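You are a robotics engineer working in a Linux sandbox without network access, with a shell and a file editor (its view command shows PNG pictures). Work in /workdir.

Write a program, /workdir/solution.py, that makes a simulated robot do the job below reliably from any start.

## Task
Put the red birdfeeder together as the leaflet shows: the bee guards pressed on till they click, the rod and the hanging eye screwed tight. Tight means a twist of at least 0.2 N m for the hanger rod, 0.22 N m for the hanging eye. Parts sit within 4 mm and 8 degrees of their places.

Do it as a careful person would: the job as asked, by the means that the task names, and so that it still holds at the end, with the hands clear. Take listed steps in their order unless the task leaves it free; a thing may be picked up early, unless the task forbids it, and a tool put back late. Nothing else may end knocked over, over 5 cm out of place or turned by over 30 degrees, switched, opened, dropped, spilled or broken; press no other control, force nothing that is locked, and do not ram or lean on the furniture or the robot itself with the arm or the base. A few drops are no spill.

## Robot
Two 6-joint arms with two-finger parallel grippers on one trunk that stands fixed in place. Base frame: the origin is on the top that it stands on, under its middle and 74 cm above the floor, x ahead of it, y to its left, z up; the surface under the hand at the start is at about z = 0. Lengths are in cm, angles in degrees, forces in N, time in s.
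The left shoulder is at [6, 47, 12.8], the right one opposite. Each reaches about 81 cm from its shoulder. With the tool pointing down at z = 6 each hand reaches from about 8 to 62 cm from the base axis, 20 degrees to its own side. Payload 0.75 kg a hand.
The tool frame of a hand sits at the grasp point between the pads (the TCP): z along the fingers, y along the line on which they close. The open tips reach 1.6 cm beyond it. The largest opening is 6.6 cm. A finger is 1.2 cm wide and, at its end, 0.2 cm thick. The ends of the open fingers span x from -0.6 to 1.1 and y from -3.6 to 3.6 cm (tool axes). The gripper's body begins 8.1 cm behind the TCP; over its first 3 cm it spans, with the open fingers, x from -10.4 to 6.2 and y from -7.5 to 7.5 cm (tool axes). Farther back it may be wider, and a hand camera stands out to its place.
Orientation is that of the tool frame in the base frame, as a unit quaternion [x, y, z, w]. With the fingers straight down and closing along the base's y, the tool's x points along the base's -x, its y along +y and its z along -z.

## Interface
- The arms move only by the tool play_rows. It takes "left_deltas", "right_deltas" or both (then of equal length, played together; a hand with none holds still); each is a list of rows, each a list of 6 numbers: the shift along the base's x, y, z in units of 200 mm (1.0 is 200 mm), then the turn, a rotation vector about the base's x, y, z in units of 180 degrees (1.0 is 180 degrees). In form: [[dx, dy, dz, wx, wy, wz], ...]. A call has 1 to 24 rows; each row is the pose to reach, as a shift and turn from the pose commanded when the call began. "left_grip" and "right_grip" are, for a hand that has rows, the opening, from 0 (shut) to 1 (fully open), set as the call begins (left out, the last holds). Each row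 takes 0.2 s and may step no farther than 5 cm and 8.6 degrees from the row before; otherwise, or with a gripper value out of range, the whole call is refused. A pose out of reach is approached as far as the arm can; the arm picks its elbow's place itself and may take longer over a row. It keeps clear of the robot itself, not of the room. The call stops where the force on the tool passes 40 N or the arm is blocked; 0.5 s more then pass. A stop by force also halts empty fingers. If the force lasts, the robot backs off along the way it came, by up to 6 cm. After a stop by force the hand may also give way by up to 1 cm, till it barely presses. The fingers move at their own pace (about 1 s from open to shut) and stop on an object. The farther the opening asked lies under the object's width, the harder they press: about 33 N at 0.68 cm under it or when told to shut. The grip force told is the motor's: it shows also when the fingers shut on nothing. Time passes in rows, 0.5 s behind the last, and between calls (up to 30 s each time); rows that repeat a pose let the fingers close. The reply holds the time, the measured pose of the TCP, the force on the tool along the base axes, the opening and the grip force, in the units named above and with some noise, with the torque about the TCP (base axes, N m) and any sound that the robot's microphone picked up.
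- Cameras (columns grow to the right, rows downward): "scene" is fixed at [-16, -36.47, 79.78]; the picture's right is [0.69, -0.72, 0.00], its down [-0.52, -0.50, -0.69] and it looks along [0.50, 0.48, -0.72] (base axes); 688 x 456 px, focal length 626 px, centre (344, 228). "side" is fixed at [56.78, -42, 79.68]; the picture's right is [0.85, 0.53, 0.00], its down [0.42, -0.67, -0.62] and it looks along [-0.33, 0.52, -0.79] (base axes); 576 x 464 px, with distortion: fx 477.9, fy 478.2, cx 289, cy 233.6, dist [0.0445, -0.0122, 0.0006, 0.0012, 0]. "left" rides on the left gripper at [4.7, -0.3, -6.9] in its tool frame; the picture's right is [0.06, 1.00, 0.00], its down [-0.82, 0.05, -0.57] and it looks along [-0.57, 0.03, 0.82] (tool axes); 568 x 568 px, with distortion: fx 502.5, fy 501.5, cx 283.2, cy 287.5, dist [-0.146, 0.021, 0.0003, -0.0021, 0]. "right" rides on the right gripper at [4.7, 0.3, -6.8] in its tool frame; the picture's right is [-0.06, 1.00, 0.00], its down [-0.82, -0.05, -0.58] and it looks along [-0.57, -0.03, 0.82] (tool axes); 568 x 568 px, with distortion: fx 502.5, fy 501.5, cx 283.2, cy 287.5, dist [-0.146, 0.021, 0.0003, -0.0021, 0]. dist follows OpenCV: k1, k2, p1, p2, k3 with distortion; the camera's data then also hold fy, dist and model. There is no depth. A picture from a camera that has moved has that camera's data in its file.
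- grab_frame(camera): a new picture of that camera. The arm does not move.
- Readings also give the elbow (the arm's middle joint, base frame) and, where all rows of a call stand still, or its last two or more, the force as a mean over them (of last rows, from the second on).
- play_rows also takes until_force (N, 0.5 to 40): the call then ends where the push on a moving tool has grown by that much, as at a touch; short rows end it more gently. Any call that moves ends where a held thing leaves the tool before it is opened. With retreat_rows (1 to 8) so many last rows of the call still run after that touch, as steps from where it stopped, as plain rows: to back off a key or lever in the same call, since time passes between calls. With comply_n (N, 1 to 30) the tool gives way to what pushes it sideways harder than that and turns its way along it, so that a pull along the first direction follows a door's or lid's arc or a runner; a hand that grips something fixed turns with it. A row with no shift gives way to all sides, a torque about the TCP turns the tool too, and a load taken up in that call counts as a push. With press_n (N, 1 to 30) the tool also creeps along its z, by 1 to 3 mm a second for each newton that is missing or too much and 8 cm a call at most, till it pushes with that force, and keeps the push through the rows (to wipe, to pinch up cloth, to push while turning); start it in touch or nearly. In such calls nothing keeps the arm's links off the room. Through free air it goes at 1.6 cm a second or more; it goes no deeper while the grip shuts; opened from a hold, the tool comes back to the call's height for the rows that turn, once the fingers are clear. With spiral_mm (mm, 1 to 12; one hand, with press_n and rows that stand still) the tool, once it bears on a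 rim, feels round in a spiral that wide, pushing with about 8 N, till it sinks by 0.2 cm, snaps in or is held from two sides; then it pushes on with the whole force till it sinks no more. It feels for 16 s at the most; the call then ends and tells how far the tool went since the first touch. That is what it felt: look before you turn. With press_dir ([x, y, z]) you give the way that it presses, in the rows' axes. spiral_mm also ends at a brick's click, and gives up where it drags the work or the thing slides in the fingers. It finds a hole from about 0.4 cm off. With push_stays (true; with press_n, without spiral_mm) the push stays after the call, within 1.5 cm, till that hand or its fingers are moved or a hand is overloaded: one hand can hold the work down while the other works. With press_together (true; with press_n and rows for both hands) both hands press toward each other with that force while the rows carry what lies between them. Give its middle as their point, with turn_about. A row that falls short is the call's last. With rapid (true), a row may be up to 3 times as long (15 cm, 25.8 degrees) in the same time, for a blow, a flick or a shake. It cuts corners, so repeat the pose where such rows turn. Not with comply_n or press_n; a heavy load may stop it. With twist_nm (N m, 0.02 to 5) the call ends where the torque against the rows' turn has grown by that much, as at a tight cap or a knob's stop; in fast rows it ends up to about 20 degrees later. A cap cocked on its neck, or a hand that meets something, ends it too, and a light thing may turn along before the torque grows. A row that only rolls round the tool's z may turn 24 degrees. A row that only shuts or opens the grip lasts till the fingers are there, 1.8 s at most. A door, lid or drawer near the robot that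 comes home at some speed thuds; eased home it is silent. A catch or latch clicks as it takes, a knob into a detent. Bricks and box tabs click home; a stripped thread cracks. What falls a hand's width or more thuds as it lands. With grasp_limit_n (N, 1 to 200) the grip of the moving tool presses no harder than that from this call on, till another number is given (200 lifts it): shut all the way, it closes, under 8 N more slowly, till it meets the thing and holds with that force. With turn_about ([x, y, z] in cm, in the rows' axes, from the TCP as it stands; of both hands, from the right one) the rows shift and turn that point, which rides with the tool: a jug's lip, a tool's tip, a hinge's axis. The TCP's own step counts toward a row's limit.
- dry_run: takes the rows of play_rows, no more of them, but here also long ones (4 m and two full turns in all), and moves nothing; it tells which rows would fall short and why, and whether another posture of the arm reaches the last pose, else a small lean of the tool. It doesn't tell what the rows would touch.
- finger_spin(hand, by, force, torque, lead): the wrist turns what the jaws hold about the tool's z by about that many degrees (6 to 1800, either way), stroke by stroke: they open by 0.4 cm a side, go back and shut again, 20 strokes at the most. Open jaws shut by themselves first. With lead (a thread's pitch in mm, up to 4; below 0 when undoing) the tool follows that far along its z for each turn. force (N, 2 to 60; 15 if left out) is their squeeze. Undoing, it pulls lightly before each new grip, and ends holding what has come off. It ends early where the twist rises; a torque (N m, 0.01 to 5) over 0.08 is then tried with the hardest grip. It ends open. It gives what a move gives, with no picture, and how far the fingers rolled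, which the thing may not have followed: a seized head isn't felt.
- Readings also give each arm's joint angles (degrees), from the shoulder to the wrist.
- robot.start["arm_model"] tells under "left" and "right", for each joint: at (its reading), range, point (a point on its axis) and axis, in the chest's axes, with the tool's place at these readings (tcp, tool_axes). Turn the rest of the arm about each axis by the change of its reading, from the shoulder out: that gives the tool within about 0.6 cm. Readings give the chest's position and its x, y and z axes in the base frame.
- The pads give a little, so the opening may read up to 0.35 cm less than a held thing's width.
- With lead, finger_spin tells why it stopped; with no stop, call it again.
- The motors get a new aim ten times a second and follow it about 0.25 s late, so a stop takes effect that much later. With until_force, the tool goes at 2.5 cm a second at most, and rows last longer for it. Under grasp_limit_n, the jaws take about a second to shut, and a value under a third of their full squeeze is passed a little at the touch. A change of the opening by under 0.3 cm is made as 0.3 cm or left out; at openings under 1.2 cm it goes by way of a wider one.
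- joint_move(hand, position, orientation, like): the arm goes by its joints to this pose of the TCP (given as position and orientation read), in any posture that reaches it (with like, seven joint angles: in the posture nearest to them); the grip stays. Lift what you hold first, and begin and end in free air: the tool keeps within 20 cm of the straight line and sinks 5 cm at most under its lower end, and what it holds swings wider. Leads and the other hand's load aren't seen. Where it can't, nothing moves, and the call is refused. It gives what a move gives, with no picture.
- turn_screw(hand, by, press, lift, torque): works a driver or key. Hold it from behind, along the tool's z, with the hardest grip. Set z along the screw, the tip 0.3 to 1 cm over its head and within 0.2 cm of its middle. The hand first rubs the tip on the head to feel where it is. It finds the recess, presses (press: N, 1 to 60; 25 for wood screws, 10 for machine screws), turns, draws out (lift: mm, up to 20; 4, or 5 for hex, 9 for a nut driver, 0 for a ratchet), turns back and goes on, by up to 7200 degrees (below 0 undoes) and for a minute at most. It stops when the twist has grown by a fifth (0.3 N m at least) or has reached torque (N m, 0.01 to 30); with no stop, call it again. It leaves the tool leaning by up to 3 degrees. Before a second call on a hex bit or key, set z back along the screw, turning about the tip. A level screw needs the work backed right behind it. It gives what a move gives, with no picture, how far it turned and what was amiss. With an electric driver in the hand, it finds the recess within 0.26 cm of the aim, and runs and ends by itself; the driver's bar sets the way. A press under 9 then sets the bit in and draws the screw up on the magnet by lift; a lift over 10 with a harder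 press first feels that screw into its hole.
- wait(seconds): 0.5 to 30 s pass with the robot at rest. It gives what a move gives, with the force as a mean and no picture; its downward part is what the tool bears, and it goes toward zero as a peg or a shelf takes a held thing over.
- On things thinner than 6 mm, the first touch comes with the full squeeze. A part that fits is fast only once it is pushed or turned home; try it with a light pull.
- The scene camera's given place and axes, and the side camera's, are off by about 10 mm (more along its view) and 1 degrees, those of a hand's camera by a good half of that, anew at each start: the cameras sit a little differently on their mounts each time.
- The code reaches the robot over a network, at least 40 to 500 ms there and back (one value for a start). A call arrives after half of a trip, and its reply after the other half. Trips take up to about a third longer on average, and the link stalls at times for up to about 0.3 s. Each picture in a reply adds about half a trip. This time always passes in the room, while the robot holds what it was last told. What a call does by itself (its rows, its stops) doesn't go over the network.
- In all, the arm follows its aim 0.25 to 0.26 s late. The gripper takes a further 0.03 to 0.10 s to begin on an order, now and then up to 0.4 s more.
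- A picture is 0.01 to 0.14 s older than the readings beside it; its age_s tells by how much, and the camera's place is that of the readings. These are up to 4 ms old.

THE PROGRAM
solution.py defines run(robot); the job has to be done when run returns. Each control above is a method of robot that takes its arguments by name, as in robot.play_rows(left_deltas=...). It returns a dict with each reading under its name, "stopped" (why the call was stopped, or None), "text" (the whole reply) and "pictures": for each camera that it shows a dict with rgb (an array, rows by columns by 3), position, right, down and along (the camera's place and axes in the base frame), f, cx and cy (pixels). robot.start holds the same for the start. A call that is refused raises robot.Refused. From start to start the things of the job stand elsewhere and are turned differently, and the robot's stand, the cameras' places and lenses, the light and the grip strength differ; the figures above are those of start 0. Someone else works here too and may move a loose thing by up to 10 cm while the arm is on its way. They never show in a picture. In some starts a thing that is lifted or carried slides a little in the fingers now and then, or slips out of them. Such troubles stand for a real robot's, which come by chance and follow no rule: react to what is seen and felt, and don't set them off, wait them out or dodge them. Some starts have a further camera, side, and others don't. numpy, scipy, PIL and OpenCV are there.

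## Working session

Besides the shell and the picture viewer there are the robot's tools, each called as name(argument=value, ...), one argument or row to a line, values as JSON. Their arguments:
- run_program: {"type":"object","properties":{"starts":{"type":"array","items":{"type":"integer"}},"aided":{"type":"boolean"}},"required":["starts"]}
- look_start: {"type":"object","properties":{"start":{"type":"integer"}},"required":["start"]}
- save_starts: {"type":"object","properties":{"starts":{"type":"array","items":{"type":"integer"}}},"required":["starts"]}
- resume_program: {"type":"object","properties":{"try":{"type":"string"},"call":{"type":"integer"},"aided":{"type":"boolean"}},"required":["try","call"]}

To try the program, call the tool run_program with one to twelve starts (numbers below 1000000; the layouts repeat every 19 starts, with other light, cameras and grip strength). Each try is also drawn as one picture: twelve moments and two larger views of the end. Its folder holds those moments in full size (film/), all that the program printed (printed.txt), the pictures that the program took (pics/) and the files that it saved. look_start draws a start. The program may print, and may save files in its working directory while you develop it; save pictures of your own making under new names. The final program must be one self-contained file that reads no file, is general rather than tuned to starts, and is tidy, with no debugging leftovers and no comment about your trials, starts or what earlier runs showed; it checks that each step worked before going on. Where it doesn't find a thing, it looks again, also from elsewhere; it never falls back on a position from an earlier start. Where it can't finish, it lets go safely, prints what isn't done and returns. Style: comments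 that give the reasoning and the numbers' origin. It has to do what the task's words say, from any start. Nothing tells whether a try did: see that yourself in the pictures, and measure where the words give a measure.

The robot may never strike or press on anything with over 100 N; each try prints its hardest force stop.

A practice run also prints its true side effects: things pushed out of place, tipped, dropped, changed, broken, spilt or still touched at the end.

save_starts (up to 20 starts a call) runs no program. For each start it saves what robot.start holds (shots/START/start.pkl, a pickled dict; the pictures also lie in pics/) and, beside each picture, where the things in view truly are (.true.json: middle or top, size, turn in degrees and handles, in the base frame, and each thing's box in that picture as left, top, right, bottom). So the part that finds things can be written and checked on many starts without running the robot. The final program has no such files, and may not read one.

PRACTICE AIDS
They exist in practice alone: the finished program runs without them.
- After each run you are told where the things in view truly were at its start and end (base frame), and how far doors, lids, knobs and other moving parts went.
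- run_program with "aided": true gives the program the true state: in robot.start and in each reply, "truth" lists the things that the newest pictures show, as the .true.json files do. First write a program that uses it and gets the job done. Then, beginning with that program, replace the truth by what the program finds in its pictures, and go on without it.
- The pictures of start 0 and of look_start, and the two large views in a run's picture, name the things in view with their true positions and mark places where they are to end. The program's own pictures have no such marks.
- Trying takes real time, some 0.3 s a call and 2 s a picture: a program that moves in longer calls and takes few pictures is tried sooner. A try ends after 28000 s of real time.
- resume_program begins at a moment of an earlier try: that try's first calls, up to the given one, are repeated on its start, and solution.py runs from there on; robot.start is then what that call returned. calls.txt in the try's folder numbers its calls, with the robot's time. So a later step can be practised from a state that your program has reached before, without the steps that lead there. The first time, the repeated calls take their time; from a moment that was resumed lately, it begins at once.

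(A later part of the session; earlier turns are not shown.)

run_program(
  starts=[102,103,104,105,106,107,108,109,110,111,112,113],
  aided=false,
)

```text
start 102: the program ran to its end; ended at 883 s after 593 calls; force stops 0; side effects: none; picture: runs/034_start102/film.png
truly, at the start (base frame, cm): nectar dish middle [29.7, 6.8, 3.4], turned -99.0 degrees; feeder cover middle [15.0, 29.4, 1.5], turned -18.0 degrees; feeder flower middle [11.9, -10.9, 0.7], turned -52.0 degrees; feeder flower middle [41.8, -13.5, 0.7], turned 0.0 degrees; feeder flower middle [21.2, -16.6, 0.7], turned -34.0 degrees; feeder flower middle [49.4, -19.5, 0.7], turned 101.0 degrees; feeder flower middle [34.5, -20.7, 0.7], turned -32.0 degrees; ant moat middle [57.3, 25.4, 1.3], turned 153.0 degrees; bee guard middle [18.0, -22.4, 0.9], turned 146.0 degrees; bee guard middle [45.5, 9.9, 0.9], turned -27.0 degrees; bee guard middle [36.7, -26.2, 0.9], turned -41.0 degrees; bee guard middle [40.7, -21.2, 0.9], turned -145.0 degrees; bee guard middle [15.5, -17.8, 0.9], turned -140.0 degrees; hanger rod middle [48.9, 17.8, 5.5], turned 98.0 degrees; hanging eye middle [31.1, -13.7, 1.2], turned 41.0 degrees; foam sieve middle [24.0, -38.0, 1.4], turned -90.0 degrees
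truly, at the end (base frame, cm): nectar dish middle [29.4, 6.7, 3.4], turned -141.0 degrees; feeder cover middle [29.4, 6.8, 4.1], turned -42.0 degrees; feeder flower middle [34.2, 7.8, 4.5], turned -65.0 degrees; feeder flower middle [31.9, 2.5, 4.5], turned -21.0 degrees; feeder flower middle [29.9, 11.7, 4.4], turned -70.0 degrees; feeder flower middle [26.0, 3.1, 4.5], turned 34.0 degrees; feeder flower middle [24.8, 8.7, 4.4], turned -132.0 degrees; ant moat middle [29.3, 6.6, 14.0], turned 61.0 degrees; bee guard middle [31.9, 2.4, 5.5], turned 103.0 degrees; bee guard middle [34.3, 7.8, 5.5], turned -28.0 degrees; bee guard middle [24.8, 8.8, 5.5], turned 178.0 degrees; bee guard middle [29.9, 11.7, 5.5], turned 177.0 degrees; hanger rod middle [29.4, 6.7, 11.0], turned -8.0 degrees; hanging eye middle [29.4, 6.7, 17.9], turned -120.0 degrees; red round cover middle [34.0, 47.5, 1.9], turned -90.0 degrees; juicing bowl middle [39.5, -41.4, 3.1], turned -90.0 degrees
The feeder is put together.

start 103: the program ran to its end; ended at 1129 s after 710 calls; force stops 0; side effects: none; picture: runs/034_start103/film.png
truly, at the start (base frame, cm): nectar dish middle [30.3, 17.9, 3.4], turned -84.0 degrees; feeder cover middle [32.6, 38.9, 1.5], turned -98.0 degrees; feeder flower middle [17.3, -17.6, 0.7], turned -123.0 degrees; feeder flower middle [23.4, -12.2, 0.7], turned 87.0 degrees; feeder flower middle [30.1, 2.5, 0.7], turned -115.0 degrees; feeder flower middle [40.2, -18.9, 0.7], turned -45.0 degrees; feeder flower middle [5.8, 13.8, 0.7], turned -103.0 degrees; ant moat middle [46.6, 41.4, 1.3], turned -151.0 degrees; bee guard middle [39.6, -8.0, 0.9], turned -162.0 degrees; bee guard middle [34.9, -12.0, 0.9], turned -14.0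 degrees; bee guard middle [52.7, -13.3, 0.9], turned -19.0 degrees; bee guard middle [6.8, -2.5, 0.9], turned 15.0 degrees; bee guard middle [47.9, 3.4, 0.9], turned -45.0 degrees; hanger rod middle [45.7, 28.9, 5.5], turned 84.0 degrees; hanging eye middle [46.0, 10.0, 1.2], turned -143.0 degrees; foam sieve middle [24.0, -28.0, 1.4], turned -90.0 degrees
truly, at the end (base frame, cm): nectar dish middle [28.9, 19.1, 3.4], turned 171.0 degrees; feeder cover middle [29.0, 19.1, 4.1], turned 127.0 degrees; feeder flower middle [24.0, 19.0, 4.5], turned 146.0 degrees; feeder flower middle [27.5, 14.4, 4.5], turned 7.0 degrees; feeder flower middle [33.1, 16.2, 4.5], turned 151.0 degrees; feeder flower middle [33.0, 22.0, 4.4], turned -117.0 degrees; feeder flower middle [27.4, 23.8, 4.4], turned -164.0 degrees; ant moat middle [28.9, 19.1, 14.0], turned 151.0 degrees; bee guard middle [33.1, 16.2, 5.5], turned 95.0 degrees; bee guard middle [27.4, 23.8, 5.5], turned -72.0 degrees; bee guard middle [33.0, 22.1, 5.5], turned -101.0 degrees; bee guard middle [24.0, 19.0, 5.5], turned -76.0 degrees; bee guard middle [27.5, 14.3, 5.5], turned -149.0 degrees; hanger rod middle [28.9, 19.1, 11.0], turned -50.0 degrees; hanging eye middle [28.9, 19.1, 17.9], turned -73.0 degrees; juicer base middle [34.0, -58.0, 7.6], turned -90.0 degrees
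Trouble: the bee guard isn't where it was.
The feeder is put together.

start 104: the program ran to its end; ended at 865 s after 651 calls; force stops 0; side effects: none; picture: runs/034_start104/film.png
truly, at the start (base frame, cm): nectar dish middle [34.0, 7.0, 3.4], turned -90.0 degrees; feeder cover middle [16.2, 30.8, 1.5], turned 164.0 degrees; feeder flower middle [16.8, 6.5, 0.7], turned 49.0 degrees; feeder flower middle [27.0, -12.2, 0.7], turned -169.0 degrees; feeder flower middle [52.5, -14.6, 0.7], turned 15.0 degrees; feeder flower middle [13.2, -8.9, 0.7], turned -110.0 degrees; feeder flower middle [38.6, 21.4, 0.7], turned 136.0 degrees; ant moat middle [36.2, 37.1, 1.3], turned 83.0 degrees; bee guard middle [46.7, -17.2, 0.9], turned -14.0 degrees; bee guard middle [43.8, -24.3, 0.9], turned -12.0 degrees; bee guard middle [40.2, -6.4, 0.9], turned 32.0 degrees; bee guard middle [16.1, -15.8, 0.9], turned 105.0 degrees; bee guard middle [49.9, 15.1, 0.9], turned 101.0 degrees; hanger rod middle [45.8, 25.3, 5.5], turned 104.0 degrees; hanging eye middle [9.0, -15.8, 1.2], turned -84.0 degrees; birdfeeder leaflet middle [63.8, 11.1, 13.3], turned -91.0 degrees
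truly, at the end (base frame, cm): nectar dish middle [32.9, 8.7, 3.4], turned 153.0 degrees; feeder cover middle [32.9, 8.8, 4.1], turned 78.0 degrees; feeder flower middle [37.8, 7.8, 4.4], turned -59.0 degrees; feeder flower middle [35.4, 13.1, 4.4], turned 76.0 degrees; feeder flower middle [29.6, 12.5, 4.4], turned -70.0 degrees; feeder flower middle [33.4, 3.9, 4.5], turned 173.0 degrees; feeder flower middle [28.4, 6.8, 4.5], turned 138.0 degrees; ant moat middle [33.0, 8.7, 14.0], turned -35.0 degrees; bee guard middle [29.6, 12.5, 5.5], turned -105.0 degrees; bee guard middle [37.8, 7.8, 5.5], turned -72.0 degrees; bee guard middle [28.4, 6.7, 5.5], turned -73.0 degrees; bee guard middle [35.4, 13.1, 5.5], turned -12.0 degrees; bee guard middle [33.5, 3.8, 5.5], turned 30.0 degrees; hanger rod middle [32.9, 8.7, 11.0], turned -58.0 degrees; hanging eye middle [32.9, 8.8, 17.9], turned -119.0 degrees; juicing bowl middle [39.5, -41.3, 3.1], turned -90.0 degrees
The feeder is put together.

start 105: the program ran to its end; ended at 829 s after 639 calls; force stops 0; side effects: none; picture: runs/034_start105/film.png
truly, at the start (base frame, cm): nectar dish middle [35.2, 6.5, 3.4], turned -84.0 degrees; feeder cover middle [21.5, 29.8, 1.5], turned -46.0 degrees; feeder flower middle [16.4, -18.4, 0.7], turned 24.0 degrees; feeder flower middle [12.1, -3.1, 0.7], turned 94.0 degrees; feeder flower middle [13.6, 4.2, 0.7], turned -148.0 degrees; feeder flower middle [9.3, -25.4, 0.7], turned -136.0 degrees; feeder flower middle [20.7, -6.5, 0.7], turned 77.0 degrees; ant moat middle [38.0, 30.6, 1.3], turned -105.0 degrees; bee guard middle [31.0, -14.3, 0.9], turned -153.0 degrees; bee guard middle [25.1, -11.2, 0.9], turned -43.0 degrees; bee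 guard middle [49.0, 12.4, 0.9], turned -111.0 degrees; bee guard middle [45.2, -21.9, 0.9], turned 28.0 degrees; bee guard middle [33.1, -19.8, 0.9], turned -47.0 degrees; hanger rod middle [49.0, 21.9, 5.5], turned 116.0 degrees; hanging eye middle [37.4, -12.8, 1.2], turned -155.0 degrees; juicing bowl middle [39.5, -41.4, 3.1], turned -90.0 degrees
truly, at the end (base frame, cm): nectar dish middle [34.7, 6.5, 3.4], turned -119.0 degrees; feeder cover middle [34.7, 6.5, 4.1], turned -92.0 degrees; feeder flower middle [33.0, 1.9, 4.5], turned -22.0 degrees; feeder flower middle [33.4, 11.3, 4.5], turned 89.0 degrees; feeder flower middle [38.6, 3.4, 4.5], turned -107.0 degrees; feeder flower middle [29.7, 6.7, 4.5], turned 175.0 degrees; feeder flower middle [38.8, 9.3, 4.5], turned 71.0 degrees; ant moat middle [34.7, 6.4, 14.0], turned -171.0 degrees; bee guard middle [33.3, 11.3, 5.5], turned -16.0 degrees; bee guard middle [38.8, 9.3, 5.5], turned -50.0 degrees; bee guard middle [38.6, 3.4, 5.5], turned -101.0 degrees; bee guard middle [29.7, 6.7, 5.5], turned 24.0 degrees; bee guard middle [32.9, 1.8, 5.5], turned -68.0 degrees; hanger rod middle [34.7, 6.5, 11.0], turned 7.0 degrees; hanging eye middle [34.7, 6.5, 17.9], turned 117.0 degrees; juicing bowl middle [39.5, -41.4, 3.1], turned -90.0 degrees
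Trouble: the flower isn't where it was.
The feeder is put together.

start 106: the program ran to its end; ended at 1056 s after 761 calls; force stops 0; side effects: none; picture: runs/034_start106/film.png
truly, at the start (base frame, cm): nectar dish middle [34.0, 2.0, 3.4], turned -90.0 degrees; feeder cover middle [23.8, 23.1, 1.5], turned 74.0 degrees; feeder flower middle [19.3, 9.2, 0.7], turned -27.0 degrees; feeder flower middle [32.1, -11.9, 0.7], turned -168.0 degrees; feeder flower middle [42.2, -22.0, 0.7], turned 15.0 degrees; feeder flower middle [51.6, -25.1, 0.7], turned 118.0 degrees; feeder flower middle [17.6, -22.3, 0.7], turned 11.0 degrees; ant moat middle [46.7, 39.3, 1.3], turned 13.0 degrees; bee guard middle [49.5, -18.2, 0.9], turned -26.0 degrees; bee guard middle [13.9, -6.8, 0.9], turned -136.0 degrees; bee guard middle [49.7, 5.4, 0.9], turned -177.0 degrees; bee guard middle [44.0, -31.3, 0.9], turned 166.0 degrees; bee guard middle [49.4, -2.7, 0.9], turned 85.0 degrees; hanger rod middle [40.0, 20.8, 5.5], turned 80.0 degrees; hanging eye middle [30.4, -21.3, 1.2], turned 171.0 degrees; birdfeeder leaflet middle [64.0, 10.5, 13.3], turned -85.0 degrees
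truly, at the end (base frame, cm): nectar dish middle [37.1, 6.8, 3.4], turned -144.0 degrees; feeder cover middle [37.1, 6.7, 4.1], turned 10.0 degrees; feeder flower middle [39.3, 11.1, 4.4], turned -46.0 degrees; feeder flower middle [42.0, 5.9, 4.5], turned -160.0 degrees; feeder flower middle [33.6, 10.2, 4.4], turned -6.0 degrees; feeder flower middle [32.7, 4.4, 4.5], turned 97.0 degrees; feeder flower middle [37.9, 1.8, 4.5], turned 112.0 degrees; ant moat middle [37.1, 6.7, 14.0], turned -54.0 degrees; bee guard middle [37.9, 1.8, 5.5], turned -36.0 degrees; bee guard middle [42.0, 6.0, 5.5], turned -149.0 degrees; bee guard middle [39.3, 11.2, 5.5], turned -81.0 degrees; bee guard middle [32.7, 4.4, 5.5], turned 159.0 degrees; bee guard middle [33.5, 10.2, 5.5], turned 52.0 degrees; hanger rod middle [37.1, 6.8, 11.0], turned 74.0 degrees; hanging eye middle [37.1, 6.8, 17.9], turned 115.0 degrees; juicing bowl middle [39.5, -46.4, 3.1], turned -90.0 degrees
Trouble: the post isn't where it was.
Trouble: the rod has moved in the fingers.
Trouble: the rod has moved in the fingers.
The feeder is put together.

start 107: the program ran to its end; ended at 916 s after 603 calls; force stops 0; side effects: none; picture: runs/034_start107/film.png
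truly, at the start (base frame, cm): nectar dish middle [34.6, 7.0, 3.4], turned -93.0 degrees; feeder cover middle [21.1, 29.9, 1.5], turned 160.0 degrees; feeder flower middle [19.9, 12.0, 0.7], turned 164.0 degrees; feeder flower middle [17.9, -3.1, 0.7], turned 158.0 degrees; feeder flower middle [32.9, -29.3, 0.7], turned -173.0 degrees; feeder flower middle [30.9, -13.3, 0.7], turned -44.0 degrees; feeder flower middle [55.0, -25.3, 0.7], turned -122.0 degrees; ant moat middle [37.7, 40.2, 1.3], turned -38.0 degrees; bee guard middle [10.8, -4.0, 0.9], turned -62.0 degrees; bee guard middle [43.7, -8.2, 0.9], turned 72.0 degrees; bee guard middle [25.9, -20.2, 0.9], turned 172.0 degrees; bee guard middle [20.4, -18.4, 0.9], turned 61.0 degrees; bee guard middle [25.9, -8.2, 0.9], turned -98.0 degrees; hanger rod middle [45.6, 26.1, 5.5], turned 108.0 degrees; hanging eye middle [41.3, -22.4, 1.2], turned 170.0 degrees; foam sieve middle [24.0, -38.0, 1.4], turned -90.0 degrees
truly, at the end (base frame, cm): nectar dish middle [34.1, 7.7, 3.4], turned -148.0 degrees; feeder cover middle [34.1, 7.7, 4.1], turned 93.0 degrees; feeder flower middle [35.5, 12.4, 4.4], turned 123.0 degrees; feeder flower middle [39.1, 7.9, 4.5], turned 129.0 degrees; feeder flower middle [30.0, 10.3, 4.4], turned 163.0 degrees; feeder flower middle [36.0, 3.0, 4.5], turned 143.0 degrees; feeder flower middle [30.3, 4.5, 4.5], turned -174.0 degrees; ant moat middle [34.1, 7.6, 14.0], turned -122.0 degrees; bee guard middle [35.9, 3.0, 5.5], turned -45.0 degrees; bee guard middle [35.4, 12.5, 5.5], turned 138.0 degrees; bee guard middle [30.3, 4.5, 5.5], turned 112.0 degrees; bee guard middle [30.0, 10.4, 5.5], turned 8.0 degrees; bee guard middle [39.1, 7.9, 5.5], turned -125.0 degrees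; hanger rod middle [34.1, 7.7, 11.0], turned 6.0 degrees; hanging eye middle [34.1, 7.6, 17.9], turned 93.0 degrees; juicing bowl middle [39.5, -41.3, 3.1], turned -90.0 degrees
The feeder is put together.

start 108: the program ran to its end; ended at 978 s after 662 calls; force stops 0; side effects: none; picture: runs/034_start108/film.png
truly, at the start (base frame, cm): nectar dish middle [28.7, -1.3, 3.4], turned -5.0 degrees; feeder cover middle [30.4, 22.8, 1.5], turned 103.0 degrees; feeder flower middle [10.2, -26.8, 0.7], turned 92.0 degrees; feeder flower middle [33.3, -18.2, 0.7], turned 66.0 degrees; feeder flower middle [49.2, -23.8, 0.7], turned -89.0 degrees; feeder flower middle [36.2, -28.2, 0.7], turned -30.0 degrees; feeder flower middle [13.0, -19.9, 0.7], turned -147.0 degrees; ant moat middle [45.0, 1.2, 1.3], turned -68.0 degrees; bee guard middle [30.3, -36.8, 0.9], turned 19.0 degrees; bee guard middle [25.7, -17.7, 0.9], turned 49.0 degrees; bee guard middle [42.1, -16.3, 0.9], turned -77.0 degrees; bee guard middle [50.4, -5.7, 0.9], turned -113.0 degrees; bee guard middle [27.3, -29.3, 0.9], turned 75.0 degrees; hanger rod middle [44.7, 14.8, 5.5], turned 104.0 degrees; hanging eye middle [7.0, -9.5, 1.2], turned 38.0 degrees; blue square cover middle [42.5, 46.5, 1.9], turned -65.0 degrees
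truly, at the end (base frame, cm): nectar dish middle [26.3, 2.1, 3.4], turned -36.0 degrees; feeder cover middle [26.2, 2.1, 4.1], turned 39.0 degrees; feeder flower middle [29.3, -1.9, 4.5], turned 15.0 degrees; feeder flower middle [26.0, 7.0, 4.5], turned 30.0 degrees; feeder flower middle [21.4, 3.4, 4.5], turned -93.0 degrees; feeder flower middle [23.5, -2.1, 4.4], turned -113.0 degrees; feeder flower middle [30.8, 3.8, 4.5], turned 154.0 degrees; ant moat middle [26.2, 2.0, 14.0], turned -123.0 degrees; bee guard middle [21.4, 3.4, 5.5], turned 10.0 degrees; bee guard middle [30.9, 3.8, 5.5], turned 0.0 degrees; bee guard middle [26.0, 7.0, 5.5], turned -111.0 degrees; bee guard middle [29.3, -1.9, 5.5], turned -146.0 degrees; bee guard middle [23.5, -2.1, 5.5], turned 40.0 degrees; hanger rod middle [26.3, 2.1, 11.0], turned 28.0 degrees; hanging eye middle [26.3, 2.1, 17.9], turned -84.0 degrees; purple arched cover middle [34.1, 46.4, 1.9], turned -140.0 degrees
Trouble: the flower isn't where it was.
The feeder is put together.

start 109: the program ran to its end; ended at 968 s after 613 calls; force stops 1, the hardest at 41 N; side effects: none; picture: runs/034_start109/film.png
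truly, at the start (base frame, cm): nectar dish middle [35.5, 16.4, 3.4], turned -89.0 degrees; feeder cover middle [26.9, 40.7, 1.5], turned 35.0 degrees; feeder flower middle [12.0, -14.2, 0.7], turned -130.0 degrees; feeder flower middle [27.8, -6.4, 0.7], turned -84.0 degrees; feeder flower middle [16.9, 6.1, 0.7], turned 86.0 degrees; feeder flower middle [17.3, 23.0, 0.7], turned 4.0 degrees; feeder flower middle [20.1, -7.8, 0.7], turned -113.0 degrees; ant moat middle [49.7, 52.0, 1.3], turned -100.0 degrees; bee guard middle [35.3, -2.8, 0.9], turned 5.0 degrees; bee guard middle [27.6, -19.7, 0.9], turned -57.0 degrees; bee guard middle [31.9, -15.5, 0.9], turned 54.0 degrees; bee guard middle [33.3, 3.0, 0.9], turned 56.0 degrees; bee guard middle [50.4, 24.7, 0.9], turned -125.0 degrees; hanger rod middle [46.9, 35.0, 5.5], turned 122.0 degrees; hanging eye middle [44.3, -4.5, 1.2], turned -34.0 degrees; birdfeeder leaflet middle [63.4, 18.7, 13.3], turned -90.0 degrees
truly, at the end (base frame, cm): nectar dish middle [34.6, 17.3, 3.4], turned -172.0 degrees; feeder cover middle [34.7, 17.3, 4.1], turned -80.0 degrees; feeder flower middle [38.0, 20.9, 4.5], turned -167.0 degrees; feeder flower middle [34.1, 12.4, 4.5], turned -137.0 degrees; feeder flower middle [29.8, 16.4, 4.5], turned 30.0 degrees; feeder flower middle [32.3, 21.6, 4.4], turned -66.0 degrees; feeder flower middle [39.2, 15.2, 4.5], turned -171.0 degrees; ant moat middle [34.7, 17.2, 14.0], turned -173.0 degrees; bee guard middle [38.1, 20.9, 5.5], turned -64.0 degrees; bee guard middle [29.8, 16.4, 5.5], turned -82.0 degrees; bee guard middle [32.3, 21.7, 5.5], turned -13.0 degrees; bee guard middle [34.0, 12.4, 5.5], turned -14.0 degrees; bee guard middle [39.2, 15.1, 5.5], turned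 -163.0 degrees; hanger rod middle [34.6, 17.3, 11.0], turned -4.0 degrees; hanging eye middle [34.6, 17.3, 17.9], turned 97.0 degrees; juicer base middle [34.0, -58.0, 7.6], turned -90.0 degrees
The feeder is put together.

start 110: the program ran to its end; ended at 740 s after 585 calls; force stops 0; side effects: none; picture: runs/034_start110/film.png
truly, at the start (base frame, cm): nectar dish middle [25.9, 9.6, 3.4], turned -106.0 degrees; feeder cover middle [23.5, 33.0, 1.5], turned 10.0 degrees; feeder flower middle [13.8, -7.4, 0.7], turned -90.0 degrees; feeder flower middle [20.0, -17.1, 0.7], turned 130.0 degrees; feeder flower middle [52.3, -19.1, 0.7], turned 88.0 degrees; feeder flower middle [47.5, -2.7, 0.7], turned -28.0 degrees; feeder flower middle [45.5, 9.2, 0.7], turned 63.0 degrees; ant moat middle [37.8, 32.9, 1.3], turned 94.0 degrees; bee guard middle [36.4, -5.6, 0.9], turned -27.0 degrees; bee guard middle [42.3, 25.8, 0.9], turned -142.0 degrees; bee guard middle [27.7, -27.0, 0.9], turned 88.0 degrees; bee guard middle [14.3, -27.0, 0.9], turned 129.0 degrees; bee guard middle [43.5, -22.7, 0.9], turned 40.0 degrees; hanger rod middle [48.1, 23.9, 5.5], turned 78.0 degrees; hanging eye middle [32.3, -15.9, 1.2], turned -123.0 degrees; foam sieve middle [24.0, -38.0, 1.4], turned -90.0 degrees
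truly, at the end (base frame, cm): nectar dish middle [24.3, 10.5, 3.4], turned -169.0 degrees; feeder cover middle [24.3, 10.6, 4.1], turned -66.0 degrees; feeder flower middle [26.8, 14.9, 4.4], turned -138.0 degrees; feeder flower middle [21.0, 14.3, 4.4], turned 85.0 degrees; feeder flower middle [19.8, 8.6, 4.5], turned 73.0 degrees; feeder flower middle [24.9, 5.6, 4.5], turned -74.0 degrees; feeder flower middle [29.2, 9.6, 4.5], turned -15.0 degrees; ant moat middle [24.4, 10.6, 14.0], turned 42.0 degrees; bee guard middle [26.9, 14.9, 5.5], turned -92.0 degrees; bee guard middle [29.2, 9.5, 5.5], turned 126.0 degrees; bee guard middle [21.0, 14.3, 5.5], turned 56.0 degrees; bee guard middle [24.8, 5.6, 5.5], turned -24.0 degrees; bee guard middle [19.8, 8.6, 5.5], turned -20.0 degrees; hanger rod middle [24.3, 10.5, 11.0], turned -30.0 degrees; hanging eye middle [24.3, 10.5, 17.9], turned 65.0 degrees; juicing bowl middle [39.5, -41.3, 3.1], turned -90.0 degrees
Trouble: the bee guard isn't where it was.
The feeder is put together.

start 111: the program ran to its end; ended at 787 s after 631 calls; force stops 0; side effects: none; picture: runs/034_start111/film.png
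truly, at the start (base frame, cm): nectar dish middle [36.4, 1.0, 3.4], turned -75.0 degrees; feeder cover middle [16.4, 30.8, 1.5], turned 18.0 degrees; feeder flower middle [17.9, -2.4, 0.7], turned 42.0 degrees; feeder flower middle [12.2, -10.6, 0.7], turned -39.0 degrees; feeder flower middle [37.6, -18.4, 0.7], turned 178.0 degrees; feeder flower middle [18.2, -18.6, 0.7], turned -9.0 degrees; feeder flower middle [15.7, -32.2, 0.7], turned -75.0 degrees; ant moat middle [31.9, 27.9, 1.3], turned -172.0 degrees; bee guard middle [21.4, -24.8, 0.9], turned -172.0 degrees; bee guard middle [9.1, -20.6, 0.9], turned 124.0 degrees; bee guard middle [47.4, -24.3, 0.9], turned -123.0 degrees; bee guard middle [44.8, -17.6, 0.9], turned 12.0 degrees; bee guard middle [34.0, -30.3, 0.9], turned 7.0 degrees; hanger rod middle [47.0, 17.2, 5.5], turned 51.0 degrees; hanging eye middle [31.9, -17.0, 1.2], turned -167.0 degrees; juice beaker middle [24.0, -47.5, 3.5], turned -90.0 degrees
truly, at the end (base frame, cm): nectar dish middle [31.9, 5.0, 3.4], turned -139.0 degrees; feeder cover middle [31.9, 5.0, 4.1], turned -14.0 degrees; feeder flower middle [36.1, 2.5, 4.5], turned -13.0 degrees; feeder flower middle [35.6, 8.3, 4.5], turned -76.0 degrees; feeder flower middle [26.8, 4.6, 4.4], turned 149.0 degrees; feeder flower middle [29.9, 9.6, 4.4], turned -89.0 degrees; feeder flower middle [30.7, 0.2, 4.5], turned 98.0 degrees; ant moat middle [31.8, 4.9, 14.0], turned 95.0 degrees; bee guard middle [35.7, 8.3, 5.5], turned 120.0 degrees; bee guard middle [36.1, 2.4, 5.5], turned 175.0 degrees; bee guard middle [26.9, 4.7, 5.5], turned -174.0 degrees; bee guard middle [30.7, 0.2, 5.5], turned -26.0 degrees; bee guard middle [30.0, 9.7, 5.5], turned -27.0 degrees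; hanger rod middle [31.9, 5.0, 11.0], turned -41.0 degrees; hanging eye middle [31.9, 4.9, 17.9], turned 75.0 degrees; juicing bowl middle [39.5, -41.3, 3.1], turned -90.0 degrees
The feeder is put together.

start 112: the program ran to its end; ended at 886 s after 662 calls; force stops 0; side effects: none; picture: runs/034_start112/film.png
truly, at the start (base frame, cm): nectar dish middle [28.8, 17.2, 3.4], turned -88.0 degrees; feeder cover middle [30.7, 43.5, 1.5], turned 13.0 degrees; feeder flower middle [18.7, -4.8, 0.7], turned -30.0 degrees; feeder flower middle [29.8, -20.2, 0.7], turned 110.0 degrees; feeder flower middle [32.4, -3.7, 0.7], turned -28.0 degrees; feeder flower middle [22.9, -11.9, 0.7], turned 117.0 degrees; feeder flower middle [41.9, -17.4, 0.7], turned 7.0 degrees; ant moat middle [45.2, 46.8, 1.3], turned -103.0 degrees; bee guard middle [12.4, -14.6, 0.9], turned -41.0 degrees; bee guard middle [34.3, 2.0, 0.9], turned 88.0 degrees; bee guard middle [50.0, 20.6, 0.9], turned 106.0 degrees; bee guard middle [48.4, -5.9, 0.9], turned -16.0 degrees; bee guard middle [40.3, -9.6, 0.9], turned -149.0 degrees; hanger rod middle [44.3, 38.2, 5.5], turned 122.0 degrees; hanging eye middle [44.8, 0.5, 1.2], turned 150.0 degrees; foam sieve middle [24.0, -28.0, 1.4], turned -90.0 degrees
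truly, at the end (base frame, cm): nectar dish middle [26.8, 18.6, 3.4], turned -137.0 degrees; feeder cover middle [26.8, 18.7, 4.1], turned -65.0 degrees; feeder flower middle [29.2, 23.0, 4.5], turned -52.0 degrees; feeder flower middle [27.4, 13.8, 4.5], turned 121.0 degrees; feeder flower middle [23.4, 22.3, 4.4], turned -90.0 degrees; feeder flower middle [31.7, 17.7, 4.5], turned 97.0 degrees; feeder flower middle [22.3, 16.5, 4.5], turned -177.0 degrees; ant moat middle [26.8, 18.5, 14.0], turned -176.0 degrees; bee guard middle [31.7, 17.7, 5.5], turned -37.0 degrees; bee guard middle [23.4, 22.3, 5.5], turned 39.0 degrees; bee guard middle [22.3, 16.6, 5.5], turned 75.0 degrees; bee guard middle [29.2, 23.0, 5.5], turned -41.0 degrees; bee guard middle [27.4, 13.7, 5.5], turned -167.0 degrees; hanger rod middle [26.8, 18.6, 11.0], turned 15.0 degrees; hanging eye middle [26.8, 18.6, 17.9], turned -87.0 degrees; juicer base middle [34.0, -58.0, 7.6], turned -90.0 degrees
The feeder is put together.

start 113: the program ran to its end; ended at 781 s after 600 calls; force stops 0; side effects: none; picture: runs/034_start113/film.png
truly, at the start (base frame, cm): nectar dish middle [21.1, 15.8, 3.4], turned 10.0 degrees; feeder cover middle [29.7, 39.1, 1.5], turned -116.0 degrees; feeder flower middle [44.5, -18.3, 0.7], turned 174.0 degrees; feeder flower middle [32.5, -2.7, 0.7], turned -29.0 degrees; feeder flower middle [8.2, -8.7, 0.7], turned -104.0 degrees; feeder flower middle [12.0, 0.6, 0.7], turned 108.0 degrees; feeder flower middle [34.9, -9.2, 0.7], turned -27.0 degrees; ant moat middle [57.9, 45.4, 1.3], turned -63.0 degrees; bee guard middle [45.3, -12.7, 0.9], turned 82.0 degrees; bee guard middle [51.6, -10.0, 0.9], turned -97.0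 degrees; bee guard middle [21.9, -15.2, 0.9], turned 6.0 degrees; bee guard middle [23.8, -2.7, 0.9], turned -51.0 degrees; bee guard middle [38.5, 11.0, 0.9], turned 115.0 degrees; hanger rod middle [45.8, 22.7, 5.5], turned 57.0 degrees; hanging eye middle [44.7, 0.5, 1.2], turned -85.0 degrees; foam sieve middle [24.0, -28.0, 1.4], turned -90.0 degrees
truly, at the end (base frame, cm): nectar dish middle [20.7, 17.1, 3.4], turned -85.0 degrees; feeder cover middle [20.7, 17.1, 4.1], turned 92.0 degrees; feeder flower middle [16.6, 19.9, 4.4], turned 113.0 degrees; feeder flower middle [16.8, 14.1, 4.4], turned -124.0 degrees; feeder flower middle [22.1, 21.9, 4.5], turned -151.0 degrees; feeder flower middle [22.4, 12.5, 4.5], turned 60.0 degrees; feeder flower middle [25.7, 17.3, 4.5], turned -119.0 degrees; ant moat middle [20.7, 17.1, 14.0], turned -133.0 degrees; bee guard middle [16.8, 14.1, 5.5], turned 137.0 degrees; bee guard middle [16.6, 19.9, 5.5], turned -163.0 degrees; bee guard middle [22.4, 12.4, 5.5], turned -60.0 degrees; bee guard middle [25.7, 17.3, 5.5], turned -131.0 degrees; bee guard middle [22.1, 21.9, 5.5], turned -8.0 degrees; hanger rod middle [20.7, 17.1, 11.0], turned -83.0 degrees; hanging eye middle [20.7, 17.1, 17.9], turned 97.0 degrees; juicer base middle [34.0, -58.0, 7.6], turned -90.0 degrees
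Trouble: the flower isn't where it was.
The feeder is put together.
```

```bash
cd /workdir && ls runs/034_start102 && ls runs/034_start102/film | head -20 && tail -30 runs/034_start102/calls.txt | cut -c1-300
```

```text
calls.txt
film
film.png
pics
printed.txt
solution.py
00_0s.png
01_40s.png
02_67s.png
03_113s.png
04_160s.png
05_223s.png
06_278s.png
07_383s.png
08_525s.png
09_682s.png
10_760s.png
11_883s.png
564 834.9 s play_rows
565 837.4 s play_rows
566 837.7 s grab_frame
567 839.3 s play_rows
568 841.1 s play_rows
569 843.6 s play_rows
570 844.7 s play_rows
571 845.9 s play_rows
572 848.5 s play_rows
573 848.8 s grab_frame
574 850.5 s play_rows
575 852.3 s play_rows
576 855.3 s play_rows
577 856.5 s play_rows
578 857.7 s play_rows
579 860.1 s play_rows
580 860.5 s grab_frame
581 862.1 s play_rows
582 863.9 s play_rows
583 865.6 s play_rows
584 867.5 s play_rows
585 868.9 s play_rows
586 870.2 s play_rows
587 871.6 s play_rows
588 873.0 s play_rows
589 874.4 s play_rows
590 875.6 s play_rows
591 877.0 s play_rows
592 878.4 s play_rows
593 883.0 s play_rows
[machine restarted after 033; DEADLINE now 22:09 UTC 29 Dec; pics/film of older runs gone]
```

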